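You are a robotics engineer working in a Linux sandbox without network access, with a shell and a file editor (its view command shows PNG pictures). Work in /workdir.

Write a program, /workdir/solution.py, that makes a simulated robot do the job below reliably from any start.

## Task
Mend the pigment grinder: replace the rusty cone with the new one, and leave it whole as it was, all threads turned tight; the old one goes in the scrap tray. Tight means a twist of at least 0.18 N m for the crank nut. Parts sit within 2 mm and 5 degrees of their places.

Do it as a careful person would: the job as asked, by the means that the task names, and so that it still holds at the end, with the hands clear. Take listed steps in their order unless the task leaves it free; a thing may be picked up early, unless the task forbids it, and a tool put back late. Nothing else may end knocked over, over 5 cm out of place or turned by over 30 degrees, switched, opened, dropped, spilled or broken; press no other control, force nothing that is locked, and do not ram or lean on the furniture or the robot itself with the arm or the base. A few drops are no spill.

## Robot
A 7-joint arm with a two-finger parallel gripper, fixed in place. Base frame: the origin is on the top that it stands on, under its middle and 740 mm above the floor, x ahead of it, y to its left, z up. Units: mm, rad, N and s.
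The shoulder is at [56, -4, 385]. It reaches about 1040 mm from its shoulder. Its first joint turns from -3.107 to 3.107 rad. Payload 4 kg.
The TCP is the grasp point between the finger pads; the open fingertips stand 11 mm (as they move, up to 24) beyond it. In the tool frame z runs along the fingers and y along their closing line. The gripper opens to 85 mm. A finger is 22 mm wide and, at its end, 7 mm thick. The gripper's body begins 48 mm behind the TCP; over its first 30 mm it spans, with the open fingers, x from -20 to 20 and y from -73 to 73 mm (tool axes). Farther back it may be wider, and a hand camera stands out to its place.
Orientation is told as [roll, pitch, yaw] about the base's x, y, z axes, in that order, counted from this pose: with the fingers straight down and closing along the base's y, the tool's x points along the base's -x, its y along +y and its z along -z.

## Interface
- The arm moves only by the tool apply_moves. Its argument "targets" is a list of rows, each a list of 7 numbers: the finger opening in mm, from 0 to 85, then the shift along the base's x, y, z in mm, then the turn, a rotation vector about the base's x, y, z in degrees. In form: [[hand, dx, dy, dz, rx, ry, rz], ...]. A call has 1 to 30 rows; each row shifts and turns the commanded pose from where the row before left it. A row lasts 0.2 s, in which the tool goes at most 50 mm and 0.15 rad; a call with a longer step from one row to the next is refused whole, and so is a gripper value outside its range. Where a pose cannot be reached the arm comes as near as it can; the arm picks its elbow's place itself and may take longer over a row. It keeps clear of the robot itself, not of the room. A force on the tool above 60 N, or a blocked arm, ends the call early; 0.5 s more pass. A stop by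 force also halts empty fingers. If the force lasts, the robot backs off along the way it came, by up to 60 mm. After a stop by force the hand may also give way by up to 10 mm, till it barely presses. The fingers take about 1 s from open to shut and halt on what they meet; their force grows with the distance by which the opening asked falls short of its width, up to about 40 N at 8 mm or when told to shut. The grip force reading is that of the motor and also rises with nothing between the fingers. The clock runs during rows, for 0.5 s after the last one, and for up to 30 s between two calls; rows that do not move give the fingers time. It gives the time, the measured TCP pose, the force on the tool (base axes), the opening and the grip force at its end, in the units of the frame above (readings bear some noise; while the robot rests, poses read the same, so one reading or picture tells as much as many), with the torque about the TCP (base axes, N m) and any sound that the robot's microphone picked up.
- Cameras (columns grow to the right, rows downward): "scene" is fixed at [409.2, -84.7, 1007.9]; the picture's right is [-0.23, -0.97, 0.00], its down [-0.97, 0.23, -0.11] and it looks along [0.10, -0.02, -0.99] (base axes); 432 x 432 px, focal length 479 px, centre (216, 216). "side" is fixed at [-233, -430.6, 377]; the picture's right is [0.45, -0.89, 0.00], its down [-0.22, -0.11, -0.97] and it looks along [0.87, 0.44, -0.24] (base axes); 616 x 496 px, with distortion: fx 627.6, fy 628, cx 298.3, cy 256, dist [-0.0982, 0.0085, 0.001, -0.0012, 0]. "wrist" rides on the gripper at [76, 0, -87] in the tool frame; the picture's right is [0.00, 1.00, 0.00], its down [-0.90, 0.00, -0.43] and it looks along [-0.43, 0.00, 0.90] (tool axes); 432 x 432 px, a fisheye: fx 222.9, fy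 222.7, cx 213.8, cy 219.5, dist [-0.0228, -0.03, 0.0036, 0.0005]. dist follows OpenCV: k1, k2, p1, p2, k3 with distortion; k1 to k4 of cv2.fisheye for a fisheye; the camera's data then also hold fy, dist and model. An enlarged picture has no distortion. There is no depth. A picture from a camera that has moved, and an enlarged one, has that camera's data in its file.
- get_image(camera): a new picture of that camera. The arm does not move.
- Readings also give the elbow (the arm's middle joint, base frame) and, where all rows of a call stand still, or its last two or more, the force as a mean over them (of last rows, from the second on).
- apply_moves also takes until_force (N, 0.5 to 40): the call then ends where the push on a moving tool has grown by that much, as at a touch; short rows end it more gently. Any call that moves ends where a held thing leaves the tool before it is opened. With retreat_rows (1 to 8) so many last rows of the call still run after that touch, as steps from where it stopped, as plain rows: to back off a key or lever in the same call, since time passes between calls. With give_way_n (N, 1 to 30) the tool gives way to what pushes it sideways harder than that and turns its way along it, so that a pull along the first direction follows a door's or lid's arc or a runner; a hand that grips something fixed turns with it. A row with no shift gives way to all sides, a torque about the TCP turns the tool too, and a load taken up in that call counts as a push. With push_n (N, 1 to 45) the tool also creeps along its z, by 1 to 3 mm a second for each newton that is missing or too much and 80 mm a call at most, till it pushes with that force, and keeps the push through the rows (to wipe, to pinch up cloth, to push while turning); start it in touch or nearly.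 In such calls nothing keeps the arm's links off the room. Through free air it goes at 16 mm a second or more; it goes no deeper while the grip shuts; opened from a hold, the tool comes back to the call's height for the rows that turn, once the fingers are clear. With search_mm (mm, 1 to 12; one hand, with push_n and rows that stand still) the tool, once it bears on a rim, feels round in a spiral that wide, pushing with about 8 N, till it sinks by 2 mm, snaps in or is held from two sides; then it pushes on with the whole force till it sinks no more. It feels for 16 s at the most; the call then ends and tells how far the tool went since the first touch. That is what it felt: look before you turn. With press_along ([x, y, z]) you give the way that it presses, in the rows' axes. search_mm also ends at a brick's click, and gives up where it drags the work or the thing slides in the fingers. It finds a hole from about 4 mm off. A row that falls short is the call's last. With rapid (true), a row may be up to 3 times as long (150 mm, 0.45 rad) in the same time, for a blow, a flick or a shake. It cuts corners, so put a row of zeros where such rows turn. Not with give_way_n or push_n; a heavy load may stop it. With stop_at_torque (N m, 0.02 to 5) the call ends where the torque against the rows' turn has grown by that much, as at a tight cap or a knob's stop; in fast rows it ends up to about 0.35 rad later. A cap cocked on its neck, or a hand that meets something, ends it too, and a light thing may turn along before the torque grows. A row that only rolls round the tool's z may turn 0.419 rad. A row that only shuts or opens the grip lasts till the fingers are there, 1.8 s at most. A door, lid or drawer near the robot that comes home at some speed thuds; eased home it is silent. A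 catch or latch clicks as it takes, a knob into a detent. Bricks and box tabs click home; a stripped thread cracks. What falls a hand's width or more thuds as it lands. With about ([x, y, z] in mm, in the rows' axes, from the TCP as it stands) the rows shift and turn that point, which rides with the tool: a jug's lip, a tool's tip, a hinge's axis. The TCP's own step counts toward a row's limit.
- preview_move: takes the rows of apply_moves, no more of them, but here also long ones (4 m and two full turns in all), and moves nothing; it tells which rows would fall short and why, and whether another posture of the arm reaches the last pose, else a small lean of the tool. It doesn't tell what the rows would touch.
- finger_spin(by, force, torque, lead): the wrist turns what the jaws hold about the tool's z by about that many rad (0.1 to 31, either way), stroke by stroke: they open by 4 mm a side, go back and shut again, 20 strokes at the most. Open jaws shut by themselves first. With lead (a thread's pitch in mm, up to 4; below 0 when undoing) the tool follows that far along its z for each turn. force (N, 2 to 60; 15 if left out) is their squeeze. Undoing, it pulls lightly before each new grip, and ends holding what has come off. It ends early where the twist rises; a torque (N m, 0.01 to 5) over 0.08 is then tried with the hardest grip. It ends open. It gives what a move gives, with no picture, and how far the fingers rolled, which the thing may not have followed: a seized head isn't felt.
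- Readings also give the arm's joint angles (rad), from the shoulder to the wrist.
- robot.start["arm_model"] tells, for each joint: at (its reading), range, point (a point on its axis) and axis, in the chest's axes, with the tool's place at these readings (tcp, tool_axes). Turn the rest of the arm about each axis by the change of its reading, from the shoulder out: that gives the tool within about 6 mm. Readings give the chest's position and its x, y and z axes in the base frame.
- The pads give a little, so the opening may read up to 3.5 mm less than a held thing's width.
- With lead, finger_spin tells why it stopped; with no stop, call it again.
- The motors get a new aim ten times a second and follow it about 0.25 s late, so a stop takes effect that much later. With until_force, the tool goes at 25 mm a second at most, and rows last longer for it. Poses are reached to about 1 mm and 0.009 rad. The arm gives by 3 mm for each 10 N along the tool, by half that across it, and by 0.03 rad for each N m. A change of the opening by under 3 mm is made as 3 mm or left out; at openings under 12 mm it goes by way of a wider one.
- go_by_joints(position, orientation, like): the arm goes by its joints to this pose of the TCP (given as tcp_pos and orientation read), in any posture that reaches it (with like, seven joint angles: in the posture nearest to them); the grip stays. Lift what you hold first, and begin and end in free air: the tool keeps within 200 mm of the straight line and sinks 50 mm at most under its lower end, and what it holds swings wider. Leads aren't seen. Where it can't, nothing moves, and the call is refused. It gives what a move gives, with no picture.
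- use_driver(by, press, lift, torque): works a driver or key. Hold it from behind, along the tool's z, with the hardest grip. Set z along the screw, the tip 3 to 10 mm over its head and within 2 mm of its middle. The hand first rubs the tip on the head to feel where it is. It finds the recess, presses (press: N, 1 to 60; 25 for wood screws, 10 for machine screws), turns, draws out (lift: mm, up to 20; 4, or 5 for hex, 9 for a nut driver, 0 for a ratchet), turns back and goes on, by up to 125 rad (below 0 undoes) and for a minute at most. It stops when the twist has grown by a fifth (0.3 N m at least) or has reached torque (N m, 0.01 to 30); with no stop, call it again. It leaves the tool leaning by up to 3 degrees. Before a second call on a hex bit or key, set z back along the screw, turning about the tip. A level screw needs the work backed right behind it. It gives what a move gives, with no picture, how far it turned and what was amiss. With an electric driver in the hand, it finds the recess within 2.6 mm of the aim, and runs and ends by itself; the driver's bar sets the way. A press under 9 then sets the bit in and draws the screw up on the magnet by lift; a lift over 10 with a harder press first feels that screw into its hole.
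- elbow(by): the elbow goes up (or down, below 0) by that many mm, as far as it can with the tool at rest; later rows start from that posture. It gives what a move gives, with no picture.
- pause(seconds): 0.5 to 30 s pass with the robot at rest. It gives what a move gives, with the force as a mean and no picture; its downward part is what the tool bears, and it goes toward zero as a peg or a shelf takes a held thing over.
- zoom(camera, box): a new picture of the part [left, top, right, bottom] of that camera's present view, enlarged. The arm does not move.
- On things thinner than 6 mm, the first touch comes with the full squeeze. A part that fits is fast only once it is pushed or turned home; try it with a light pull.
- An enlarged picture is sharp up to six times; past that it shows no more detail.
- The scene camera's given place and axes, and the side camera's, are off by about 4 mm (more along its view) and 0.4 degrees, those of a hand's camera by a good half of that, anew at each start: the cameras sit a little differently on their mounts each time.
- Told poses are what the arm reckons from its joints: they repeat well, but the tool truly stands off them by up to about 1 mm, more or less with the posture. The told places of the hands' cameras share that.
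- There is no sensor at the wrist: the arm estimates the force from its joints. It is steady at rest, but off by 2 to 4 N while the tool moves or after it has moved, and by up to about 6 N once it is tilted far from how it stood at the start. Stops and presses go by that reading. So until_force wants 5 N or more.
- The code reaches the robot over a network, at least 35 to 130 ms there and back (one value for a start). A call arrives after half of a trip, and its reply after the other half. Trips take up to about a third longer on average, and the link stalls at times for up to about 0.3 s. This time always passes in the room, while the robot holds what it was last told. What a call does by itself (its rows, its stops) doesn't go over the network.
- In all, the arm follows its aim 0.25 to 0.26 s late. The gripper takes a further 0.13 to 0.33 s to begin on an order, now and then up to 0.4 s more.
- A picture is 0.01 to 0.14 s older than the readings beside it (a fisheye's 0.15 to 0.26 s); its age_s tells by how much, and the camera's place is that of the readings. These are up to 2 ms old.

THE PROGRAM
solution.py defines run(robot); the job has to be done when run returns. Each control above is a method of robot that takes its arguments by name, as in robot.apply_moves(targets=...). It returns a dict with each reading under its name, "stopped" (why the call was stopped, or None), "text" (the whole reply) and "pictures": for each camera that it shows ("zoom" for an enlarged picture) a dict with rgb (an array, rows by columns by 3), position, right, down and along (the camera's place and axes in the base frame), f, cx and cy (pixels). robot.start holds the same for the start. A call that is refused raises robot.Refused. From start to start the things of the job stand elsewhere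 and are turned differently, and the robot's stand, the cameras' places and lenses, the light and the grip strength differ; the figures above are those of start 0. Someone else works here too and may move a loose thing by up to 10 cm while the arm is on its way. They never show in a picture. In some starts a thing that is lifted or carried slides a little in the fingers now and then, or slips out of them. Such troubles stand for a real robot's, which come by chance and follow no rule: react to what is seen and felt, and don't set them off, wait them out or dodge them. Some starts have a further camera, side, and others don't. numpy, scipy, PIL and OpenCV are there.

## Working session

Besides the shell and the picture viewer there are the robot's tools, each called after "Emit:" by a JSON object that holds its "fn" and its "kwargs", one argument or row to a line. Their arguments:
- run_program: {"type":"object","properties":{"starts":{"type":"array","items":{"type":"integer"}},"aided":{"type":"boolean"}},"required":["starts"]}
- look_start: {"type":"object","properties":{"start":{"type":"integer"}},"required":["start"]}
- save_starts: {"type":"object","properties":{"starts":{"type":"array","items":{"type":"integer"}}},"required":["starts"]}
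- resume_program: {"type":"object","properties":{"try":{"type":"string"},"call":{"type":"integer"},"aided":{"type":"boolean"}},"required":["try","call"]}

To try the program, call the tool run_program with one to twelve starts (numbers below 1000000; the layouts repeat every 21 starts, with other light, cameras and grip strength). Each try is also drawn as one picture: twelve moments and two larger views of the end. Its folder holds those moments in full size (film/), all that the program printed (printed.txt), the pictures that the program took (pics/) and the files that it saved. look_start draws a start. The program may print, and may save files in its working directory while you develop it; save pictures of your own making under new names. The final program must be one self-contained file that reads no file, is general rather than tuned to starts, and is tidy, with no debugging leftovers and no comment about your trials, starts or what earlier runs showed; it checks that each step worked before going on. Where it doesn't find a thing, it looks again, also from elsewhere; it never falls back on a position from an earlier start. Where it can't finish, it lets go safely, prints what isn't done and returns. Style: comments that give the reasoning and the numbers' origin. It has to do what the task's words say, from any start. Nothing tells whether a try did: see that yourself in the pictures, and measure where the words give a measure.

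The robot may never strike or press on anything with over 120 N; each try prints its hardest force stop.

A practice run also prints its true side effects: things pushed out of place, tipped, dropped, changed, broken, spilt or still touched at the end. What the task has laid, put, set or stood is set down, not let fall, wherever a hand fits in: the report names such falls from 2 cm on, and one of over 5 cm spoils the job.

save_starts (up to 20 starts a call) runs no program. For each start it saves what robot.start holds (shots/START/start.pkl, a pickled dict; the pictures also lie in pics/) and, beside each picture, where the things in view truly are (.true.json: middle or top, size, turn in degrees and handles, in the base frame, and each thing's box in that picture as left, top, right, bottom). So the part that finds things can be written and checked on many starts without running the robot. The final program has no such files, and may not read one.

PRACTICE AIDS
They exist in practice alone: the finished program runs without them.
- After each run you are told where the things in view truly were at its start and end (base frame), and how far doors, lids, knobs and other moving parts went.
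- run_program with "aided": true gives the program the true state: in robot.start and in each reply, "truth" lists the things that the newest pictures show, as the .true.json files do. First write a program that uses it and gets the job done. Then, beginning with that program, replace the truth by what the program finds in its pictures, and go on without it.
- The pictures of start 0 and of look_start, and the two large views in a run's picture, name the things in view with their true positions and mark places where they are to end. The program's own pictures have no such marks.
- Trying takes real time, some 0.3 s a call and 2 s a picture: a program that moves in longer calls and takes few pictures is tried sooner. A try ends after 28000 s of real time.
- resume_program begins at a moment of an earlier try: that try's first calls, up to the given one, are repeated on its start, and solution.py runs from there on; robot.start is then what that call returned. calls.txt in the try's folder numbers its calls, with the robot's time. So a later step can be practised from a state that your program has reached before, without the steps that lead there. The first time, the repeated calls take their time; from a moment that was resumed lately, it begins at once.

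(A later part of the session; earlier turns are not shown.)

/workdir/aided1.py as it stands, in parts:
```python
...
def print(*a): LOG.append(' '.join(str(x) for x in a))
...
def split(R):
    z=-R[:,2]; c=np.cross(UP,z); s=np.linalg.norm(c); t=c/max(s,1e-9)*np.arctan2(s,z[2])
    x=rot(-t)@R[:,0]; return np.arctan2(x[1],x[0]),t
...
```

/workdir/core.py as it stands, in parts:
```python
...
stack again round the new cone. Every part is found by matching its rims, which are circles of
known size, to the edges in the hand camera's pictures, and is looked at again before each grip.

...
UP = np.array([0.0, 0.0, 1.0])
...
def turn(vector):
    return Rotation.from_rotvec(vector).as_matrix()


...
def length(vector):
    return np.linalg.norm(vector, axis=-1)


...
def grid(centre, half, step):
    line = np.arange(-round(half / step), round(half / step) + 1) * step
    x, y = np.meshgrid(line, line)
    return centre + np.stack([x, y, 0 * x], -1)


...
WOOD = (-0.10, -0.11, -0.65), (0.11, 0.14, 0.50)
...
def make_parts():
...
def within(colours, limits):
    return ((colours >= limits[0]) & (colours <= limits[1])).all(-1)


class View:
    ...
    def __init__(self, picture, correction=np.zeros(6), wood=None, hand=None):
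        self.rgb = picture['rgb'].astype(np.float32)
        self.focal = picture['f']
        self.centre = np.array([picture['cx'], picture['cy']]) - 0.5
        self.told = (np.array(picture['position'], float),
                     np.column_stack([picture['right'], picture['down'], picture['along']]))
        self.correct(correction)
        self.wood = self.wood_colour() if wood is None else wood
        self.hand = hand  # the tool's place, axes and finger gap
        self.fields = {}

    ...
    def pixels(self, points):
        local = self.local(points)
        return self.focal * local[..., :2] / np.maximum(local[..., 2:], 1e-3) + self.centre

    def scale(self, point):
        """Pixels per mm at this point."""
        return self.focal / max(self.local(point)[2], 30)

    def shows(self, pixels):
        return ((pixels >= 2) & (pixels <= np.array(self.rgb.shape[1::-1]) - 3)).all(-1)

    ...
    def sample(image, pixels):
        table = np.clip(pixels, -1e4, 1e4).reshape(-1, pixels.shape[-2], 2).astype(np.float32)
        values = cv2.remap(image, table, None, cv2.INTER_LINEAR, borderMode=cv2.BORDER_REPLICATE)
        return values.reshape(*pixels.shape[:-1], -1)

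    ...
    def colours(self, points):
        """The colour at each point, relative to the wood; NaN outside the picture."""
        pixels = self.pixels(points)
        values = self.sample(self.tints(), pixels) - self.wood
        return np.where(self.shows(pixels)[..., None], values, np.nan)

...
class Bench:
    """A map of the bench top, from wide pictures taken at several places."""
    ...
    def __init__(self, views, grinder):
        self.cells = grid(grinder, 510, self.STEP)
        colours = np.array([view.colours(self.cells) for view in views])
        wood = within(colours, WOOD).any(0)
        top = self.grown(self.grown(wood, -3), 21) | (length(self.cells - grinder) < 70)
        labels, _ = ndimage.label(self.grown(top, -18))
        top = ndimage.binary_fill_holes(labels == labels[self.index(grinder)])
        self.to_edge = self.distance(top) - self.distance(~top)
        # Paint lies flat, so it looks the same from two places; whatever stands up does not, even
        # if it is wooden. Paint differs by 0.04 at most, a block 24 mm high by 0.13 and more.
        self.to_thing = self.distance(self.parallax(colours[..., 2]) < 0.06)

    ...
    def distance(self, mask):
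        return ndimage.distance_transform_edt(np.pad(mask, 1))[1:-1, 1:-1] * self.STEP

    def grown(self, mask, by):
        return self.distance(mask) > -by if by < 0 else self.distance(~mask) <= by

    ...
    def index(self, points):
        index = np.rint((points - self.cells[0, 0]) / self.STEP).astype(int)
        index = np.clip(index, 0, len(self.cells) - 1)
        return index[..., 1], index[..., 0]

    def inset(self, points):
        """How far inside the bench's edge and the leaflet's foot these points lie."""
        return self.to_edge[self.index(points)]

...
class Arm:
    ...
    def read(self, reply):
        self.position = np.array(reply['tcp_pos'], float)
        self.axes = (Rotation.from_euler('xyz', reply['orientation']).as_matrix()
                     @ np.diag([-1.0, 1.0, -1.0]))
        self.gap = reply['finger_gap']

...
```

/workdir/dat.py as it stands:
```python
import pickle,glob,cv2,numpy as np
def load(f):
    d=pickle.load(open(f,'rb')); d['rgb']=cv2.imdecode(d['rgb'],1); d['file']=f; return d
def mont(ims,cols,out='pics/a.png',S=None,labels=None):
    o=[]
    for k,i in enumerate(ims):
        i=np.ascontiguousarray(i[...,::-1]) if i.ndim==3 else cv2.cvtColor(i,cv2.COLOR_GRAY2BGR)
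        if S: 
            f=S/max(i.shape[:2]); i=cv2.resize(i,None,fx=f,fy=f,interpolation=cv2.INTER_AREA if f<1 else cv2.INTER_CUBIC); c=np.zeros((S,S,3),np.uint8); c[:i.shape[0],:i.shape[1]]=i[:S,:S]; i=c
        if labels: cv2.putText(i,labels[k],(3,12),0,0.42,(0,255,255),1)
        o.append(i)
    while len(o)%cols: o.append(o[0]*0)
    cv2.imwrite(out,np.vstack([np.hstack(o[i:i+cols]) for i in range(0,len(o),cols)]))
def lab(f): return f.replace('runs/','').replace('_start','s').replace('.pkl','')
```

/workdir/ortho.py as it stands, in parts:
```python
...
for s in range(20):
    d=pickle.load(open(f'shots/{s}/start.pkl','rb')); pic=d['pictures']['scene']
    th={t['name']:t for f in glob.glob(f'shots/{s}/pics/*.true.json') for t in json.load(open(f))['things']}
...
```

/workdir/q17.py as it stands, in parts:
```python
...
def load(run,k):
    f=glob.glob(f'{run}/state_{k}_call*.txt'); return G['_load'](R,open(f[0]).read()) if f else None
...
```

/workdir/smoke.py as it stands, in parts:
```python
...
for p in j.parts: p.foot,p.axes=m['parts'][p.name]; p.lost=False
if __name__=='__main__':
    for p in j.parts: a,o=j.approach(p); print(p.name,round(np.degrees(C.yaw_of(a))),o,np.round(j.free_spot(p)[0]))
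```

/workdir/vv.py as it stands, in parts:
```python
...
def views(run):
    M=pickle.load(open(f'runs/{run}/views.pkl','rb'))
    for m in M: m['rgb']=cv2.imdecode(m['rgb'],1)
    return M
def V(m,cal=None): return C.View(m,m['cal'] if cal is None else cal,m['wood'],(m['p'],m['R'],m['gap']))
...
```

```bash
cd /workdir && grep -n -E "LAID|!!|> (find|stand|park|scrap)|fallen  v[0-9]+ 0|measure|faces" runs/050_start11/log.txt | cut -c1-200 | sed -n 1,75p; cat vv.py uu.py sheet.py
```

```text
2:    1  > find_grinder <generator object Job.grinder_guesses at 0x7f31d43702a0> q (-0.12 0.06 1.25 1.89)
6:   38  > find new cone q None
7:   51   measure Part new cone v12 0.77 [185.9 139.6 6.9] R(0.0,0.0,y-0.0) err[-0.1 -0.4 -1.1] ttilt 0 tyaw 49.0
9:   51 > park nut q None
40:  220 LAID {'name': 'crank nut', 'centre': [574.0, 243.0, 9.0], 'size': [28.0, 28.0, 17.0], 'yaw': -87.0, 'tilt': 0, 'foot_top_z': [0.0, 17.0]}
41:  220 > find nut q None
42:  234  measure Part nut v24 0.79 [575.4 242.5 -0.0] R(0.0,0.0,y-0.0) err[1.4 -0.5 -0.0] ttilt 0 tyaw -87.0
43:  234  measure Over nut v24 0.31 [575.9 236.0 0.7] R(-27.6,-2.2,y1.3) err[1.9 -7.0 0.7] ttilt 0 tyaw -87.0
67:  307 LAID {'name': 'crank nut', 'centre': [534.0, 218.0, 14.0], 'size': [28.0, 28.0, 17.0], 'yaw': -175.0, 'tilt': 90, 'foot_top_z': [-6.0, 33.0]}
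68:  307 > find nut q None
69:  328  measure Part nut v32 0.00 [534.8 211.5 -8.1] R(-14.1,-2.1,y-0.8) err[0.8 -6.5 -13.6] ttilt 90 tyaw -175.0
70:  328  measure Over nut v32 0.30 [532.1 222.2 10.0] R(9.9,15.0,y-0.0) err[-1.9 4.2 4.5] ttilt 90 tyaw -175.0
71:  424  measure Part nut v39 0.00 [392.0 474.5 13.8] R(22.6,-25.2,y0.7) err[-142.0 256.5 8.3] ttilt 90 tyaw -175.0
72:  424  measure Over nut v39 0.00 [385.2 467.3 11.3] R(0.0,0.0,y-1.7) err[-148.8 249.3 5.8] ttilt 90 tyaw -175.0
73:  556  fallen  v31 0.65 ([533.9 220.9 0.0] R(0.0,0.0,y95.3) [-0.0 -1.3 -0.0] 6.97) ((534.00 218.00 14.00) 90)
74:  571  fallen  v49 0.78 ([533.7 220.7 0.0] R(0.0,0.0,y95.0) [-0.0 -1.3 -0.0] 6.97) ((534.00 218.00 14.00) 90)
75:  571  > stand_up nut nut q None
95:  641   !! Mishap the nut had fallen over
96:  641 > find nut q (-0.57 0.39 1.19 0.83)
97:  655  measure Part nut v51 0.81 [530.6 230.3 0.8] R(0.0,0.0,y-0.0) err[0.6 -0.7 0.8] ttilt 0 tyaw 50.0
98:  655  measure Over nut v51 0.39 [532.1 226.4 1.0] R(-12.8,-5.2,y0.2) err[2.1 -4.6 1.0] ttilt 0 tyaw 50.0
114:  695  !! MOVED crank nut (421.00 427.00 9.00) 17.00 -> (425.00 428.00 9.00) 16.00 0
123:  726 LAID {'name': 'crank nut', 'centre': [526.0, 219.0, 14.0], 'size': [28.0, 28.0, 17.0], 'yaw': 3.0, 'tilt': 90, 'foot_top_z': [-4.0, 31.0]}
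124:  727 fallen  v58 0.63 ([525.7 221.3 0.0] R(0.0,0.0,y92.4) [-0.0 -1.3 -0.0] 6.97) ((526.00 219.00 14.00) 90)
125:  729 fallen  v59 0.76 ([525.8 221.8 0.0] R(0.0,0.0,y93.4) [-0.0 -1.3 -0.0] 6.97) ((526.00 219.00 14.00) 90)
146:  800 LAID {'name': 'crank nut', 'centre': [531.0, 225.0, 9.0], 'size': [28.0, 28.0, 17.0], 'yaw': 20.0, 'tilt': 180, 'foot_top_z': [0.0, 17.0]}
147:  800 > find nut q None
148:  807  measure Part nut v62 0.00 [531.7 224.5 -4.0] R(0.0,0.0,y0.0) err[0.7 -0.5 -4.5] ttilt 180 tyaw 20.0
149:  807  measure Over nut v62 0.79 [531.7 224.5 1.0] R(0.0,0.0,y0.0) err[0.7 -0.5 0.5] ttilt 180 tyaw 20.0
150:  807  > stand_up nut nut q None
173:  875   !! Mishap the nut had fallen over
174:  875 > find nut q (-0.37 0.25 1.17 0.95)
175:  890  measure Part nut v69 0.82 [530.6 236.4 0.1] R(0.0,0.0,y-0.0) err[0.6 -0.6 0.1] ttilt 0 tyaw 28.0
176:  890  measure Over nut v69 0.32 [531.8 230.8 -1.4] R(-20.7,-6.1,y0.2) err[1.8 -6.2 -1.4] ttilt 0 tyaw 28.0
177:  890 > park crank q None
194:  920 > park cover q None
232: 1004  !! MOVED hopper cover (438.00 182.00 26.00) -55.00 -> (456.00 204.00 11.00) -85.00 180
236: 1012 LAID {'name': 'hopper cover', 'centre': [456.0, 204.0, 11.0], 'size': [56.0, 56.0, 22.0], 'yaw': -85.0, 'tilt': 180, 'foot_top_z': [0.0, 22.0]}
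237: 1012 > find cover q None
238: 1030  measure Part cover v91 0.43 [454.6 200.5 -2.7] R(-5.1,5.0,y0.0) err[-1.4 -3.5 -2.7] ttilt 180 tyaw -85.0
239: 1030  measure Over cover v91 0.81 [457.1 204.2 -0.2] R(0.0,0.0,y0.1) err[1.1 0.2 -0.2] ttilt 180 tyaw -85.0
240: 1030  > stand_up cover cover q None
261: 1093    !! MOVED hopper cover (442.00 180.00 29.00) -24.00 -> (454.00 196.00 11.00) -12.00 0
264: 1099   !! Mishap the cover had fallen over
265: 1099 > find cover q (0.00 0.01 1.01 0.56)
266: 1119  measure Part cover v98 0.84 [454.7 195.1 -1.1] R(0.0,0.0,y0.0) err[0.7 -0.9 -1.1] ttilt 0 tyaw -12.0
267: 1119  measure Over cover v98 0.00 [454.7 195.1 -8.1] R(0.0,0.0,y0.0) err[0.7 -0.9 -8.1] ttilt 0 tyaw -12.0
268: 1119 > park hopper q None
309: 1210 LAID {'name': 'grinder hopper', 'centre': [396.0, 309.0, 28.0], 'size': [56.0, 56.0, 44.0], 'yaw': -19.0, 'tilt': 90, 'foot_top_z': [-11.0, 67.0]}
310: 1212 fallen  v112 0.72 ([397.2 309.4 0.0] R(0.0,0.0,y-107.8) [-0.0 -0.8 -0.0] 20.94) ((396.00 309.00 28.00) 90)
311: 1213 fallen  v113 0.73 ([395.8 308.9 0.0] R(0.0,0.0,y-108.9) [-0.0 -0.8 -0.0] 20.94) ((396.00 309.00 28.00) 90)
316: 1228  faces_chamfer True v114 [395.8 308.9 27.9]
318: 1230  !! Mishap the hopper slipped out of the fingers
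319: 1230 > find hopper q (0.10 -0.10 0.67 0.59)
320: 1243  measure Part hopper v116 0.82 [400.7 245.5 7.8] R(2.4,17.1,y-0.8) err[-6.3 0.5 0.8] ttilt 17 tyaw 61.0
321: 1243  measure Over hopper v116 0.76 [400.3 245.5 6.0] R(2.2,17.1,y-1.0) err[-6.7 0.5 -1.0] ttilt 17 tyaw 61.0
322: 1243 > scrap q None
359: 1334  !! MOVED new cone (339.00 348.00 21.00) 13.00 -> (346.00 346.00 16.00) 159.00 109
362: 1343 LAID {'name': 'new cone', 'centre': [346.0, 345.0, 16.0], 'size': [40.0, 40.0, 34.0], 'yaw': 147.0, 'tilt': 109, 'foot_top_z': [-13.0, 44.0]}
363: 1343 > find new cone q None
364: 1472  fallen  v132 0.51 ([335.6 342.6 0.0] R(0.0,0.0,y1.1) [-0.0 -1.3 -0.0] 12.57) ((346.00 345.00 16.00) 109)
380: 1664  fallen  v148 0.53 ([334.5 343.5 0.0] R(0.0,0.0,y-0.1) [-0.0 -1.3 -0.0] 12.57) ((346.00 345.00 16.00) 109)
395: 1679  fallen  v161 0.60 ([170.1 27.6 0.0] R(0.0,0.0,y123.5) [-0.0 -1.3 -0.0] 12.57) ((346.00 345.00 16.00) 109)
398: 1703  !! Failure the new cone is nowhere to be seen in a way that it can be taken
import pickle,cv2,numpy as np,importlib
import core as C
from dat import mont
def views(run):
    M=pickle.load(open(f'runs/{run}/views.pkl','rb'))
    for m in M: m['rgb']=cv2.imdecode(m['rgb'],1)
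    return M
def V(m,cal=None): return C.View(m,m['cal'] if cal is None else cal,m['wood'],(m['p'],m['R'],m['gap']))
def draw(v,shape,foot,axes,col=(0,255,0),im=None,k=2):
    if im is None: im=cv2.resize(v.rgb.astype(np.uint8),None,fx=k,fy=k,interpolation=cv2.INTER_CUBIC)
    _,px,_=v.outline(shape,foot,axes)
    for p in px:
        cv2.circle(im,tuple(int(x) for x in np.round((p+0.5)*k-0.5)),1,col,-1)
    return im
import json,pickle,glob,cv2,numpy as np
import core as C
from vv import views,V,draw
_m={}
def U(run,n,gap=None):
    s=run.split('start')[1]
    if s not in _m: _m[s]=pickle.load(open(f'runs/046_start{s}/views.pkl','rb'))[-1]
    m=_m[s]; d=json.load(open(f'runs/{run}/pics/{n:03d}_zoom.json')); d['rgb']=cv2.imread(f'runs/{run}/pics/{n:03d}_zoom.png')[...,::-1].copy()
    return C.View(d,m['cal'],m['wood'],(np.array([0,0,5000.]),np.eye(3),80))
def ground(v,px,z):
    d=v.axes@np.r_[(np.array(px)-v.centre)/v.focal,1]; return v.origin+d*(z-v.origin[2])/d[2]
def prof(vs,foot,zs,rs,side):
    out=[]
    for z in zs:
        for r in rs:
            out.append((np.mean([v.match(C.rim(z,r,side,96),f,C.UPRIGHT)[0] for v,f in zip(vs,foot)]),z,r))
    a=np.array([o[0] for o in out]).reshape(len(zs),len(rs))
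    from scipy import ndimage
    pk=(a==ndimage.maximum_filter(a,5))&(a>0.35)
    return sorted([(round(a[i,j],2),round(zs[i],2),round(rs[j],2)) for i,j in zip(*np.nonzero(pk))],reverse=True)[:9]
import sys,glob,cv2,numpy as np,re
run,a,b=sys.argv[1],int(sys.argv[2]),int(sys.argv[3]); S=int(sys.argv[4]) if len(sys.argv)>4 else 215; W=1290//S
T={int(l.split()[0]):l.split()[1] for l in open(f'runs/{run}/calls.txt') if l[0].isdigit()}
fs=[f for f in sorted(glob.glob(f'runs/{run}/pics/*zoom.png')) if a<=int(f.split('/')[-1][:3])<=b]
ims=[]
for f in fs:
    im=cv2.resize(cv2.imread(f),(S,S),interpolation=cv2.INTER_AREA); n=int(f.split('/')[-1][:3])
    cv2.putText(im,f'{n} {T.get(n,"")}',(3,14),0,0.5,(0,255,255),1); ims.append(im)
while len(ims)%W: ims.append(np.zeros((S,S,3),np.uint8))
cv2.imwrite('sheet.png',np.vstack([np.hstack(ims[i:i+W]) for i in range(0,len(ims),W)])); print(len(fs))
```

```bash
cd /workdir && sed -n '59,78p;104,112p;159,167p' runs/050_start8/log.txt | cut -c1-220; ls runs/050_start8/film | head -20; python - <<'E'
import pickle
s=pickle.load(open('shots/8/start.pkl','rb')); print(s['arm_model'])
E
```

```text
  294 > grip_leaning nut q (-0.20 0.17 0.71 -1.89)
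  294  leaning_spot ([104.0 415.8 0.0] R(27.5,30.0,y137.5)) 53.54
  304  .c161 7 until_f=7 (104.50 416.10 33.90) F (0.30 0.60 0.40) tz 0.01 gap 28.00 
  305  .c162 6 until_f=7 (103.90 416.40 29.30) F (-0.70 -0.10 1.80) tz -0.02 gap 28.00 
  305  lower 0.38
  316  lean_over q (0.38 1.15 -0.78 2.19 0.81 -0.02 0.81)
  320  .c170 18 until_f=12 (109.70 410.80 26.30) F (-0.70 0.90 -0.60) tz -0.25 gap 42.00 
  322  hold nut [-11.4 -0.1 25.0] gap 28.00
  326  straighten q (0.77 0.61 -1.04 1.78 0.59 1.09 0.38)
  326 > roll_over nut q (-1.04 0.59 1.09 0.38)
  326  leaning_spot ([92.0 325.8 0.0] R(-37.3,32.4,y48.9)) -35.49
  336  lean_over q (0.91 1.25 -0.55 1.42 0.17 1.37 -0.58)
  340  .c178 17 until_f=7 (101.80 336.60 23.80) F (-1.90 -2.00 4.00) tz 0.11 gap 28.00 
  342  .c180 1 until_f=12 (101.90 336.70 22.70) F (-2.00 -1.90 1.20) tz 0.15 gap 41.60 
  343  !! MOVED hopper cover (182.00 523.00 95.00) 91.00 -> (181.00 524.00 112.00) 150.00 1
  343  !! MOVED grinder crank (181.00 553.00 120.00) 92.00 -> (86.00 561.00 18.00) -42.00 121
  345  !! MOVED hopper cover (181.00 524.00 112.00) 150.00 -> (181.00 524.00 95.00) 153.00 0
  345  !! MOVED grinder crank (86.00 561.00 18.00) -42.00 -> (97.00 574.00 11.00) -113.00 84
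  347  straighten q (0.89 0.38 -0.65 1.93 0.28 0.92 -0.82)
  350 LAID {'name': 'crank nut', 'centre': [95.0, 319.0, 14.0], 'size': [28.0, 28.0, 17.0], 'yaw': -40.0, 'tilt': 90, 'foot_top_z': [-6.0, 33.0]}
  621   > roll_over nut q (-0.68 0.61 1.62 -1.37)
  621    leaning_spot ([92.0 325.8 0.0] R(-37.0,32.4,y48.8)) -35.55
  632    lean_over q (0.75 1.39 -0.90 1.42 0.46 1.44 -0.85)
  637    .c254 17 until_f=7 (101.40 337.20 23.90) F (-0.10 -3.10 2.90) tz -0.07 gap 26.90 
  639    .c256 1 until_f=12 (101.40 337.20 23.90) F (-0.10 -2.80 2.10) tz -0.05 gap 42.00 
  640    !! MOVED hopper cover (181.00 524.00 95.00) 153.00 -> (181.00 524.00 114.00) -148.00 2
  641    !! MOVED hopper cover (181.00 524.00 114.00) -148.00 -> (182.00 523.00 95.00) -150.00 0
  643    straighten q (0.61 0.55 -1.11 1.92 0.57 1.03 -1.13)
  643   !! Mishap the nut had fallen over
  780 > roll_over nut q (-0.50 0.45 1.61 -1.32)
  780  leaning_spot ([92.0 325.8 0.0] R(-37.5,32.4,y49.2)) -35.24
  791  lean_over q (0.82 1.32 -0.73 1.41 0.32 1.41 -0.72)
  796  .c336 18 until_f=7 (100.60 336.70 23.80) F (-1.00 -2.00 1.80) tz -0.04 gap 26.90 
  798  .c338 1 until_f=12 (100.60 336.80 23.80) F (-0.60 -2.10 1.20) tz -0.04 gap 42.00 
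  799  !! MOVED grinder hopper (182.00 523.00 72.00) 174.00 -> (182.00 524.00 68.00) 177.00 0
  799  !! MOVED hopper cover (182.00 524.00 108.00) -89.00 -> (181.00 524.00 123.00) -38.00 3
  801  !! MOVED hopper cover (181.00 524.00 123.00) -38.00 -> (176.00 527.00 134.00) -28.00 38
  803  straighten q (0.75 0.45 -0.86 1.92 0.40 0.97 -0.94)
00_0s.png
01_36s.png
02_70s.png
03_103s.png
04_149s.png
05_216s.png
06_273s.png
07_398s.png
08_600s.png
09_786s.png
10_874s.png
11_982s.png
{'at': [1.69594, 0.52883, -0.55327, 1.33797, 0.27541, 1.34949, 0.89343], 'range': [[-3.05433, 3.05433], [-2.19911, 2.19911], [-3.05433, 3.05433], [0.03491, 2.53073], [-3.05433, 3.05433], [-2.04204, 2.04204], [-3.05433, 3.05433]], 'point': [[60.0, 0.0, -128.3], [65.3, 0.7, 0.0], [58.4, 106.8, 181.7], [40.1, 208.5, 365.0], [-92.2, 363.6, 321.2], [-157.1, 444.1, 298.0], [-157.3, 444.1, 130.6]], 'axis': [[0.0, 0.0, 1.0], [-0.9922, -0.1248, 0.0], [0.063, -0.5006, -0.8634], [-0.7875, -0.5564, 0.2651], [0.6111, -0.7608, 0.2184], [-0.7796, -0.6263, -0.0003], [0.0004, -0.001, 1.0]], 'slides': [False, False, False, False, False, False, False], 'tcp': [-157.4, 444.3, -11.5], 'tool_axes': [[-1.0, 0.0006, 0.0004], [0.0006, 1.0, 0.001], [-0.0004, 0.001, -1.0]]}
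```

View /workdir/runs/050_start8/film.png

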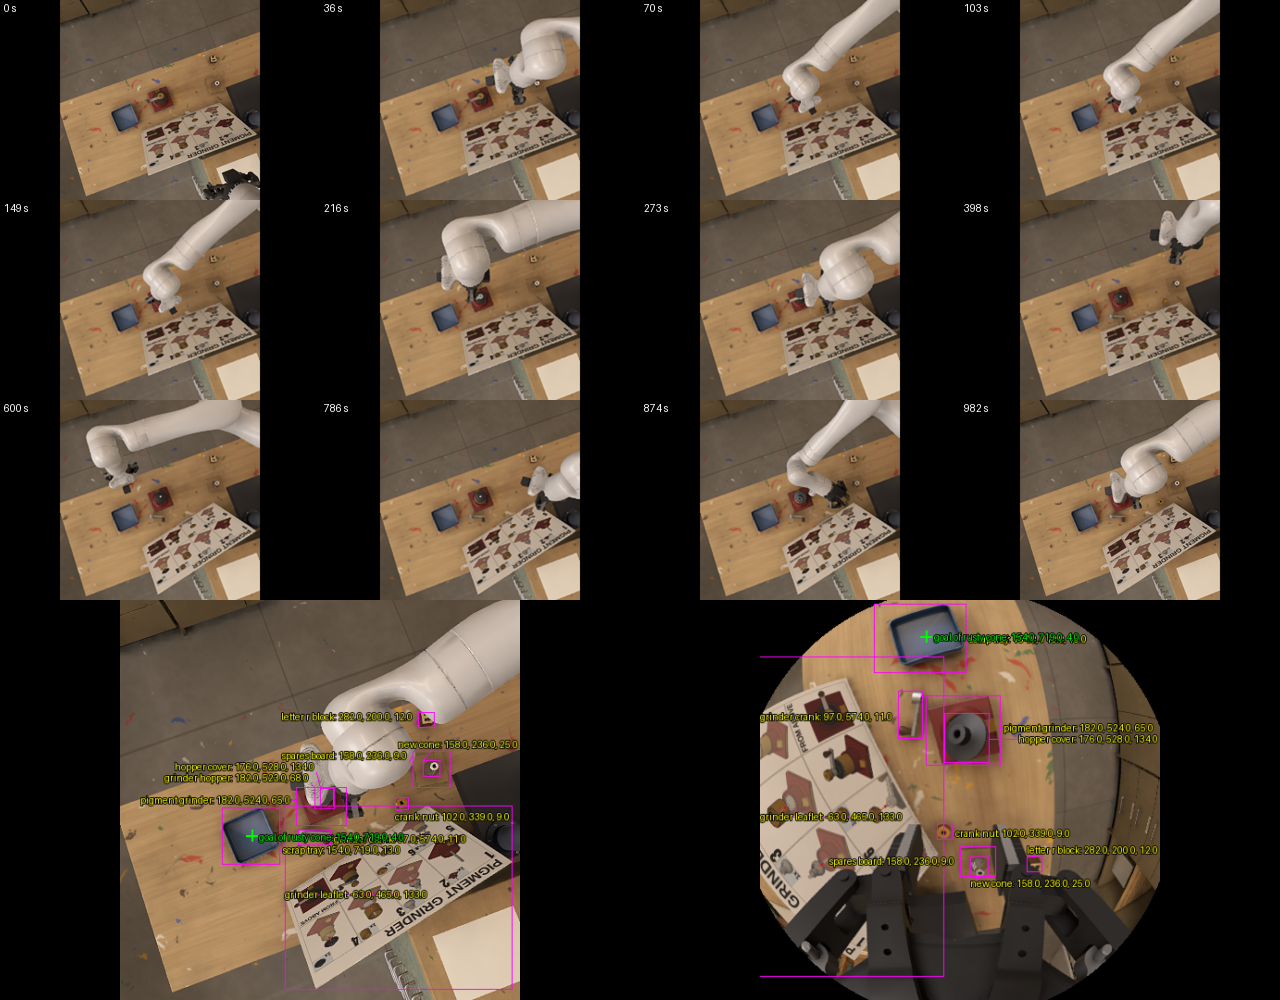

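```bash
cd /workdir && python - <<'E'
import cv2,numpy as np,json,glob,pickle
import core as C
from scipy.spatial.transform import Rotation as R
ims=[]
for s in range(21):
    try: d=pickle.load(open(f'shots/{s}/start.pkl','rb'))
    except Exception: continue
    ax=R.from_euler('xyz',d['orientation']).as_matrix()@np.diag([-1.,1,-1]); p=np.array(d['tcp_pos'])
    for cam in ('side','scene'):
        if cam not in d['pictures']: continue
        pic=d['pictures'][cam]; A=np.column_stack([pic['right'],pic['down'],pic['along']])
        def px(P):
            l=(p+np.array(P,float)@ax.T-pic['position'])@A; u=l[...,:2]/l[...,2:]
            if 'dist' in pic and pic['dist'] is not None:
                r2=(u**2).sum(-1,keepdims=True); u=u*(1+pic['dist'][0]*r2+pic['dist'][1]*r2**2)
            return u*pic['f']+[pic['cx'],pic['cy']]
        c=px([40,0,-90]); h,w=pic['rgb'].shape[:2]
        dist=np.linalg.norm(p-pic['position']); half=int(150*pic['f']/dist)
        if not(half*.6<c[0]<w-half*.6 and half*.6<c[1]<h-half*.6): continue
        view=(p-pic['position'])/dist@ax
        im=cv2.copyMakeBorder(pic['rgb'],300,300,300,300,0); o=np.round(c).astype(int)-half
        crop=im[o[1]+300:o[1]+300+2*half,o[0]+300:o[0]+300+2*half]; k=420/(2*half)
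        crop=cv2.resize(crop,(420,420),interpolation=cv2.INTER_CUBIC)
        for x in (0,50,100):
            for z in (0,-50,-100,-150,-200):
                q=(px([x,0,z])-o)*k; cv2.circle(crop,tuple(int(v) for v in q),2,(0,255,0),-1)
        for y in (-50,50):
            q=(px([76,y,-100])-o)*k; cv2.circle(crop,tuple(int(v) for v in q),2,(255,0,0),-1)
        cv2.putText(crop,f'{s} {cam} {np.round(view,1)}',(3,14),0,0.5,(255,255,0),1); ims.append((abs(view[1]),abs(view[0]),crop))
print(len(ims))
a=sorted(ims,key=lambda e:-e[0])[:3]+sorted(ims,key=lambda e:-e[1])[:3]
cv2.imwrite('cam.png',np.vstack([np.hstack([e[2] for e in a[:3]]),np.hstack([e[2] for e in a[3:]])])[...,::-1])
E
```

```text
19
```

View /workdir/cam.png

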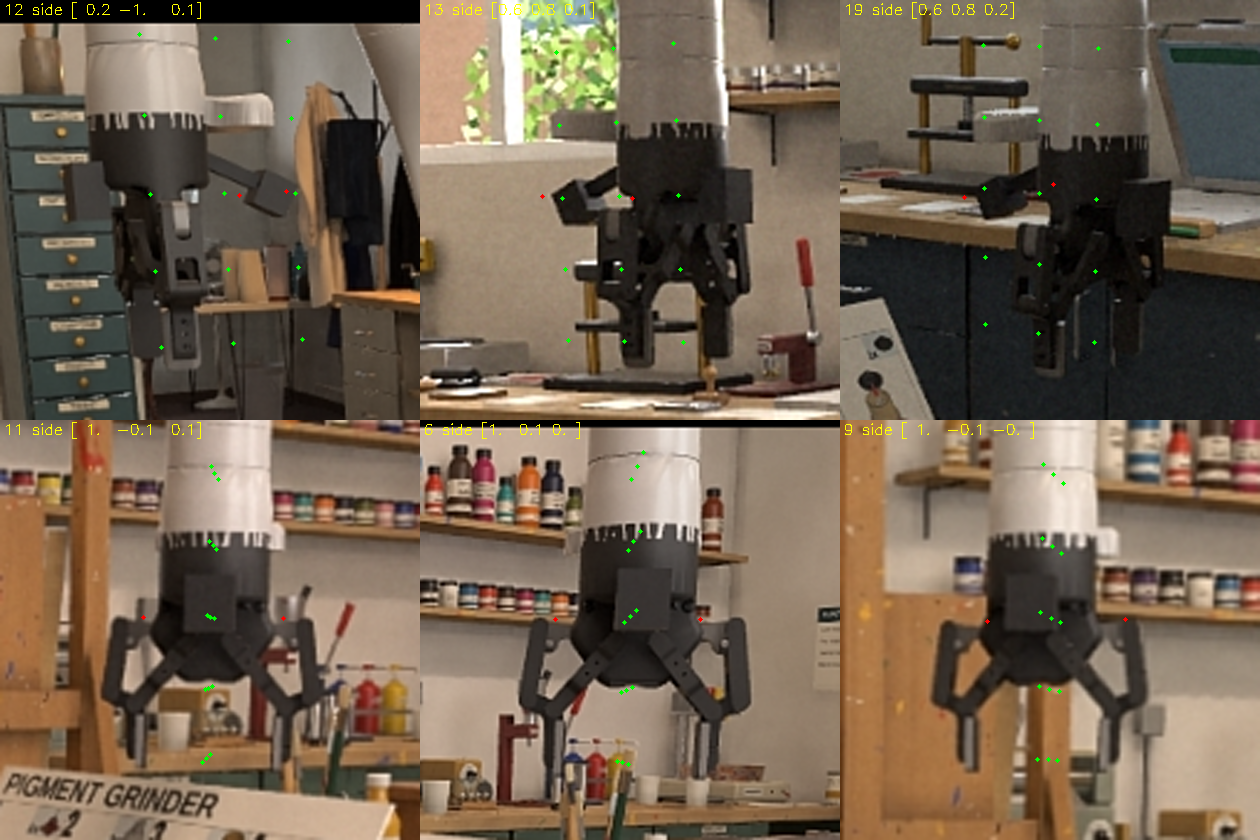

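```bash
cd /workdir && cat > r1.py <<'E'
from vv import *
ims=[]
for run,pts in (('050_start0',[(598,133)]),('050_start8',[(11,602),(-8,592)]),('050_start11',[(392,474)])):
    M=views(run); k=[i for i,m in enumerate(M) if m['tag'].startswith('survey')][-3:]
    vs=[V(M[i]) for i in k]; b=C.Bench(vs,M[k[0]]['spindle'])
    col=np.zeros(b.cells.shape)
    for v in vs:
        px=v.pixels(b.cells); s=v.shows(px); c=v.sample(v.rgb,px); col=np.where((col.sum(-1)==0)[...,None]&s[...,None],c,col)
    v=vs[1]; px=v.pixels(b.cells); s=v.shows(px); col=np.where(s[...,None],v.sample(v.rgb,px),col)
    im=col.astype(np.uint8).copy(); im[abs(b.to_edge)<4]=(0,255,0)
    for p in pts:
        i=b.index(np.array([*p,0.])); cv2.circle(im,(int(i[1]),int(i[0])),3,(255,0,255),-1); print(run,p,b.inset(np.array([*p,0.])))
    ims.append(cv2.resize(im[::-1],(430,430)))
cv2.imwrite('o.png',np.hstack(ims)[...,::-1])
E
python r1.py
```

```text
050_start0 (598, 133) 12.727922061357855
050_start8 (11, 602) 8.485281374238571
050_start8 (-8, 592) -6.0
050_start11 (392, 474) 30.0
```

View /workdir/o.png

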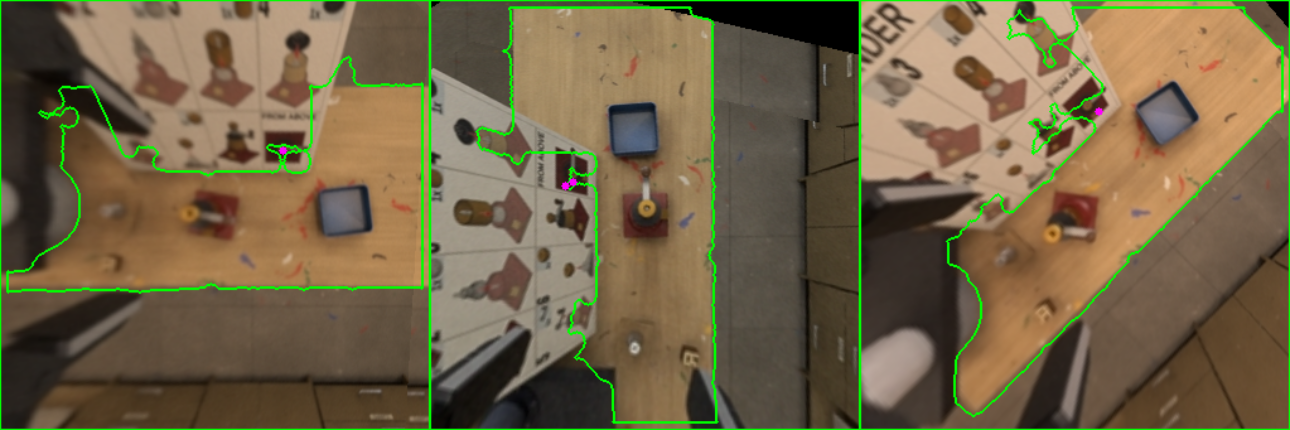

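```bash
cd /workdir && ls runs/*/views.pkl | sed 's/runs\///; s/\/views.pkl//' | tr '\n' ' '; echo; cat > r2.py <<'E'
from vv import *
import glob,re,os
S={}
for f in sorted(glob.glob('runs/*/views.pkl')):
    run=f.split('/')[1]; s=int(run.split('start')[1])
    if s in S: continue
    try: M=pickle.load(open(f,'rb'))
    except Exception: continue
    k=[i for i,m in enumerate(M) if m['tag'].startswith('survey')]
    if len(k)<4 or not M[k[-1]]['truth'] or 'wood' not in M[0]: continue
    T={}
    for m in M[:14]: T.update(m['truth'])
    if 'grinder leaflet' not in T: continue
    ms=[M[i] for i in k[1:4]]
    for m in ms: m['rgb']=cv2.imdecode(m['rgb'],1)
    S[s]=(run,ms,T)
pickle.dump(S,open('surveys.pkl','wb')); print(len(S),sorted(S))
E
python r2.py
```

```text
010_start0 010_start3 010_start6 010_start8 012_start0 012_start1 012_start10 012_start12 012_start13 012_start17 012_start19 012_start2 012_start3 012_start4 012_start5 012_start7 016_start0 016_start10 016_start13 016_start19 016_start3 016_start4 016_start5 016_start6 017_start0 017_start13 017_start19 017_start3 017_start5 017_start6 018_start0 018_start1 018_start10 018_start11 018_start12 018_start14 018_start15 018_start2 018_start4 018_start7 018_start8 018_start9 019_start8 020_start8 021_start24 021_start26 021_start27 021_start28 021_start29 021_start32 021_start33 021_start34 021_start37 021_start38 021_start39 021_start40 022_start42 022_start43 022_start46 022_start48 022_start51 022_start52 022_start54 022_start55 022_start56 022_start57 022_start60 022_start61 023_start54 024_start54 025_start54 026_start54 028_start43 029_start43 030_start43 031_start43 032_start46 033_start0 034_start13 035_start0 036_start13 037_start0 038_start0 039_start20 039_start43 039_start69 040_start69 041_start1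 041_start12 041_start2 041_start4 041_start7 041_start9 042_start0 043_start1 043_start12 043_start2 043_start4 043_start7 043_start9 044_start12 044_start15 044_start18 044_start3 044_start5 044_start8 046_start76 046_start80 046_start83 047_start83 048_start76 049_start0 049_start11 049_start8 050_start0 050_start11 050_start8 
48 [0, 1, 2, 3, 4, 5, 6, 7, 8, 9, 10, 11, 12, 13, 14, 15, 17, 18, 19, 20, 24, 26, 27, 28, 29, 32, 33, 34, 37, 38, 39, 40, 42, 43, 46, 48, 51, 52, 54, 55, 56, 57, 60, 61, 69, 76, 80, 83]
```

```bash
cd /workdir && cat > r3.py <<'E'
from vv import *
from scipy import ndimage
from core import *
S=pickle.load(open('surveys.pkl','rb'))
D={}
for s,(run,ms,T) in S.items():
    vs=[V(m) for m in ms]; g=ms[0]['spindle']; b=Bench.__new__(Bench); b.cells=grid(g,510,3.0)
    D[s]=(b,np.array([v.colours(b.cells) for v in vs]).astype(np.float32),T['grinder leaflet'],g)
pickle.dump(D,open('maps.pkl','wb'))
print(T['grinder leaflet'])
E
python r3.py; cat > r4.py <<'E'
from vv import *
from scipy import ndimage
from core import *
D=pickle.load(open('maps.pkl','rb'))
def top(b,col,g,mode):
    w=within(col,WOOD); wood=w.any(0)
    seed=b.grown(wood,-3)
    if mode==1: seed=b.grown(w.sum(0)>=np.clip((~np.isnan(col[...,0])).sum(0),1,2),-3)
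    if mode>=2:
        lab,_=ndimage.label(seed); seed&=np.bincount(lab.ravel())[lab]*9>(2500 if mode==2 else 6000)
    t=b.grown(seed,21)|(length(b.cells-g)<70)
    lab,_=ndimage.label(b.grown(t,-18))
    return ndimage.binary_fill_holes(lab==lab[b.index(g)])
if __name__=='__main__':
  for s,(b,col,L,g) in sorted(D.items()):
    loc=(b.cells-np.array(L['centre']))@turn(UP*np.radians(L['yaw']))
    depth=np.minimum(L['size'][0]/2-abs(loc[...,0]),L['size'][1]/2-abs(loc[...,1]))
    out=[]
    for mode in range(4):
        t=top(b,col,g,mode); ins=b.distance(t)-b.distance(~t); near=length(b.cells-g)<330
        front=(depth>12)&(loc[...,1]<0)
        out.append('%4d %3d %5d'%((t&front).sum(),ins[front&(depth>20)].max(),(t&near&(depth<0)).sum()))
    print('%2d'%s,' | '.join(out))
E
python r4.py
```

```text
{'name': 'grinder leaflet', 'centre': [360.0, 132.0, 133.0], 'size': [420.0, 193.0, 265.0], 'yaw': 0.0, 'tilt': 0, 'foot_top_z': [0.0, 265.0]}
 0  167  21 21204 |    0 -21 20547 |    0 -21 21124 |    0 -21 21124
 1  952  45 20610 |    0 -22 20133 |    0 -15 20547 |    0 -15 20547
 2  501  30 20626 |    0 -21 20150 |    0 -18 20562 |    0 -18 20562
 3  535  27 21134 |    0 -21 20499 |    0 -22 21001 |    0 -22 21001
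 4  430  22 21602 |    0 -21 21109 |    0 -21 21517 |    0 -21 21517
 5 1121  45 20557 |    0 -24 19483 |    0 -24 19976 |    0 -24 19976
 6 1051  44 20525 |    0 -19 19478 |    0 -19 20377 |    0 -19 20377
 7  325  24 22800 |    0 -24 22586 |    0 -24 22785 |    0 -24 22785
 8  578  33 21909 |   70   9 20894 |    0 -21 21768 |    0 -21 21768
 9  413  24 22520 |    0 -21 21778 |    0 -21 22482 |    0 -21 22482
10  909  42 21570 |    0 -21 20673 |    0 -21 21501 |    0 -21 21501
11 1180  45 20311 |    0 -21 19644 |    0 -19 20206 |    0 -19 20206
12  608  39 20763 |    0 -21 20259 |    0 -18 20688 |    0 -18 20688
13  584  30 20502 |  123  12 20126 |    0 -20 20467 |    0 -20 20467
14  569  25 20944 |    0 -20 20376 |    0 -17 20759 |    0 -17 20759
15  207  21 20797 |    0 -21 20438 |    0 -21 20701 |    0 -21 20701
17  488  25 22890 |    0 -18 22523 |    0 -18 22881 |    0 -18 22881
18  719  45 20689 |    0 -21 20410 |    0 -21 20658 |    0 -21 20658
19  785  42 20640 |    0 -21 20235 |    0 -18 20602 |    0 -18 20602
20    0 -18 19514 |    0 -25 19090 |    0 -18 19467 |    0 -18 19467
24  695  24 20932 |    0 -18 20326 |    0 -18 20784 |    0 -18 20784
26  462  21 20494 |    0 -22 19995 |    0 -21 20393 |    0 -21 20393
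27  458  23 20144 |    0 -23 19217 |    0 -21 19961 |    0 -21 19961
28  412  18 22861 |    0 -18 22603 |    0 -18 22858 |    0 -18 22858
29  468  40 21887 |   21   4 21000 |    0 -18 21794 |    0 -18 21794
32 1062  24 20650 |    0 -16 18626 |    0 -16 20200 |    0 -16 20199
33  692  40 20812 |    0 -21 20288 |    0 -21 20726 |    0 -21 20726
34  763  40 20605 |    0 -21 20088 |    0 -20 20512 |    0 -20 20512
37  600  33 22090 |    0 -21 20831 |    0 -21 21924 |    0 -21 21924
38 1022  24 22966 |    0 -21 22560 |    0 -21 22966 |    0 -21 22966
39  462  18 20863 |    0 -21 20473 |    0 -18 20747 |    0 -18 20747
40  750  40 20780 |    0 -21 20298 |    0 -18 20711 |    0 -18 20711
42  384  27 21291 |    0 -21 20563 |    0 -21 21196 |    0 -21 21196
43  936  42 20421 |    0 -21 20049 |    0 -15 20355 |    0 -15 20355
46  186  22 21599 |    0 -22 21188 |    0 -22 21508 |    0 -22 21508
48  380  18 20042 |    0 -21 19182 |    0 -21 19903 |    0 -21 19903
51  219  22 22389 |   24   4 21759 |    0 -21 22350 |    0 -21 22350
52  335  24 21644 |    0 -23 20613 |    0 -23 21591 |    0 -23 21591
54  442  34 20682 |    0 -21 20213 |    0 -21 20604 |    0 -21 20604
55  745  40 20517 |    0 -21 20082 |    0 -18 20446 |    0 -18 20446
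56  801  47 20894 |    0 -18 20317 |    0 -17 20709 |    0 -17 20709
57  304  18 20901 |    0 -24 20521 |    0 -21 20788 |    0 -21 20788
60  593  45 20717 |    0 -21 20437 |    0 -18 20669 |    0 -18 20669
61 1167  39 20760 |    0 -21 20284 |    0 -21 20710 |    0 -21 20710
69  749  24 20269 |    0 -10 19184 |    0 -19 20223 |    0 -19 20223
76  715  40 20657 |    0 -21 20202 |    0 -18 20595 |    0 -18 20595
80  398  25 22968 |    0 -20 22602 |    0 -18 22959 |    0 -18 22959
83  398  19 19789 |    0 -21 19247 |    0 -15 19552 |    0 -15 19552
```

```bash
cd /workdir && python - <<'E'
s=open('core.py').read()
old="""        wood = within(colours, WOOD).any(0)
        top = self.grown(self.grown(wood, -3), 21) | (length(self.cells - grinder) < 70)
"""
new="""        wood = self.grown(within(colours, WOOD).any(0), -3)
        labels, _ = ndimage.label(wood)  # the leaflet's printed brass makes patches of 20 by 60 mm
        wood &= np.bincount(labels.ravel())[labels] * self.STEP ** 2 > 4000
        top = self.grown(wood, 21) | (length(self.cells - grinder) < 70)
"""
assert old in s
open('core.py','w').write(s.replace(old,new))
E
cat > r5.py <<'E'
from vv import *
from core import *
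P=make_parts(); ims=[]
def crop(v,im,at,half,k=2):
    c=(v.pixels(at)+.5)*k; h=half*v.scale(at)*k
    A=np.array([[320/(2*h),0,160-c[0]*320/(2*h)],[0,320/(2*h),160-c[1]*320/(2*h)]])
    return cv2.warpAffine(im,A,(320,320),flags=cv2.INTER_CUBIC)
for run,ns,pi,name in (('050_start0',(223,236,49,64),(1,1,5,5),None),('050_start11',(132,146,148,161),(1,1,1,1),None)):
    M=views(run)
    for n,i in zip(ns,pi):
        m=M[n]; v=V(m); t=m['truth']['new cone' if i==1 else 'crank nut']; at=np.array(t['centre'])
        im=cv2.resize(v.rgb.astype(np.uint8),None,fx=2,fy=2,interpolation=cv2.INTER_CUBIC)
        ims.append(crop(v,im,at,40)); print(run,n,m['tag'],t,v.scale(at),v.rgb.shape)
cv2.imwrite('o.png',np.vstack([np.hstack(ims[:4]),np.hstack(ims[4:])])[...,::-1])
E
python r5.py
```

```text
050_start0 223 find.<lambda> {'name': 'new cone', 'centre': [454.0, -123.0, 16.0], 'size': [40.0, 40.0, 34.0], 'yaw': -137.0, 'tilt': 109, 'foot_top_z': [-13.0, 44.0]} 1.1924468540922437 (432, 432, 3)
050_start0 236 seek_fallen.find {'name': 'new cone', 'centre': [454.0, -123.0, 16.0], 'size': [40.0, 40.0, 34.0], 'yaw': -137.0, 'tilt': 109, 'foot_top_z': [-13.0, 44.0]} 2.6930007567000818 (432, 432, 3)
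050_start0 49 find.<lambda> {'name': 'crank nut', 'centre': [497.0, -124.0, 14.0], 'size': [28.0, 28.0, 17.0], 'yaw': 105.0, 'tilt': 90, 'foot_top_z': [-6.0, 34.0]} 1.1981679484882537 (432, 432, 3)
050_start0 64 seek_fallen.find {'name': 'crank nut', 'centre': [497.0, -124.0, 14.0], 'size': [28.0, 28.0, 17.0], 'yaw': 105.0, 'tilt': 90, 'foot_top_z': [-6.0, 34.0]} 1.0123426962782083 (432, 432, 3)
050_start11 132 find.<lambda> {'name': 'new cone', 'centre': [346.0, 345.0, 16.0], 'size': [40.0, 40.0, 34.0], 'yaw': 147.0, 'tilt': 109, 'foot_top_z': [-13.0, 44.0]} 1.2057755888933261 (432, 432, 3)
050_start11 146 find.<lambda> {'name': 'new cone', 'centre': [346.0, 345.0, 16.0], 'size': [40.0, 40.0, 34.0], 'yaw': 147.0, 'tilt': 109, 'foot_top_z': [-13.0, 44.0]} 0.8833612529499784 (432, 432, 3)
050_start11 148 find.<lambda> {'name': 'new cone', 'centre': [346.0, 345.0, 16.0], 'size': [40.0, 40.0, 34.0], 'yaw': 147.0, 'tilt': 109, 'foot_top_z': [-13.0, 44.0]} 1.2204985268119086 (432, 432, 3)
050_start11 161 find.<lambda> {'name': 'new cone', 'centre': [346.0, 345.0, 16.0], 'size': [40.0, 40.0, 34.0], 'yaw': 147.0, 'tilt': 109, 'foot_top_z': [-13.0, 44.0]} 1.1777655509194263 (432, 432, 3)
```

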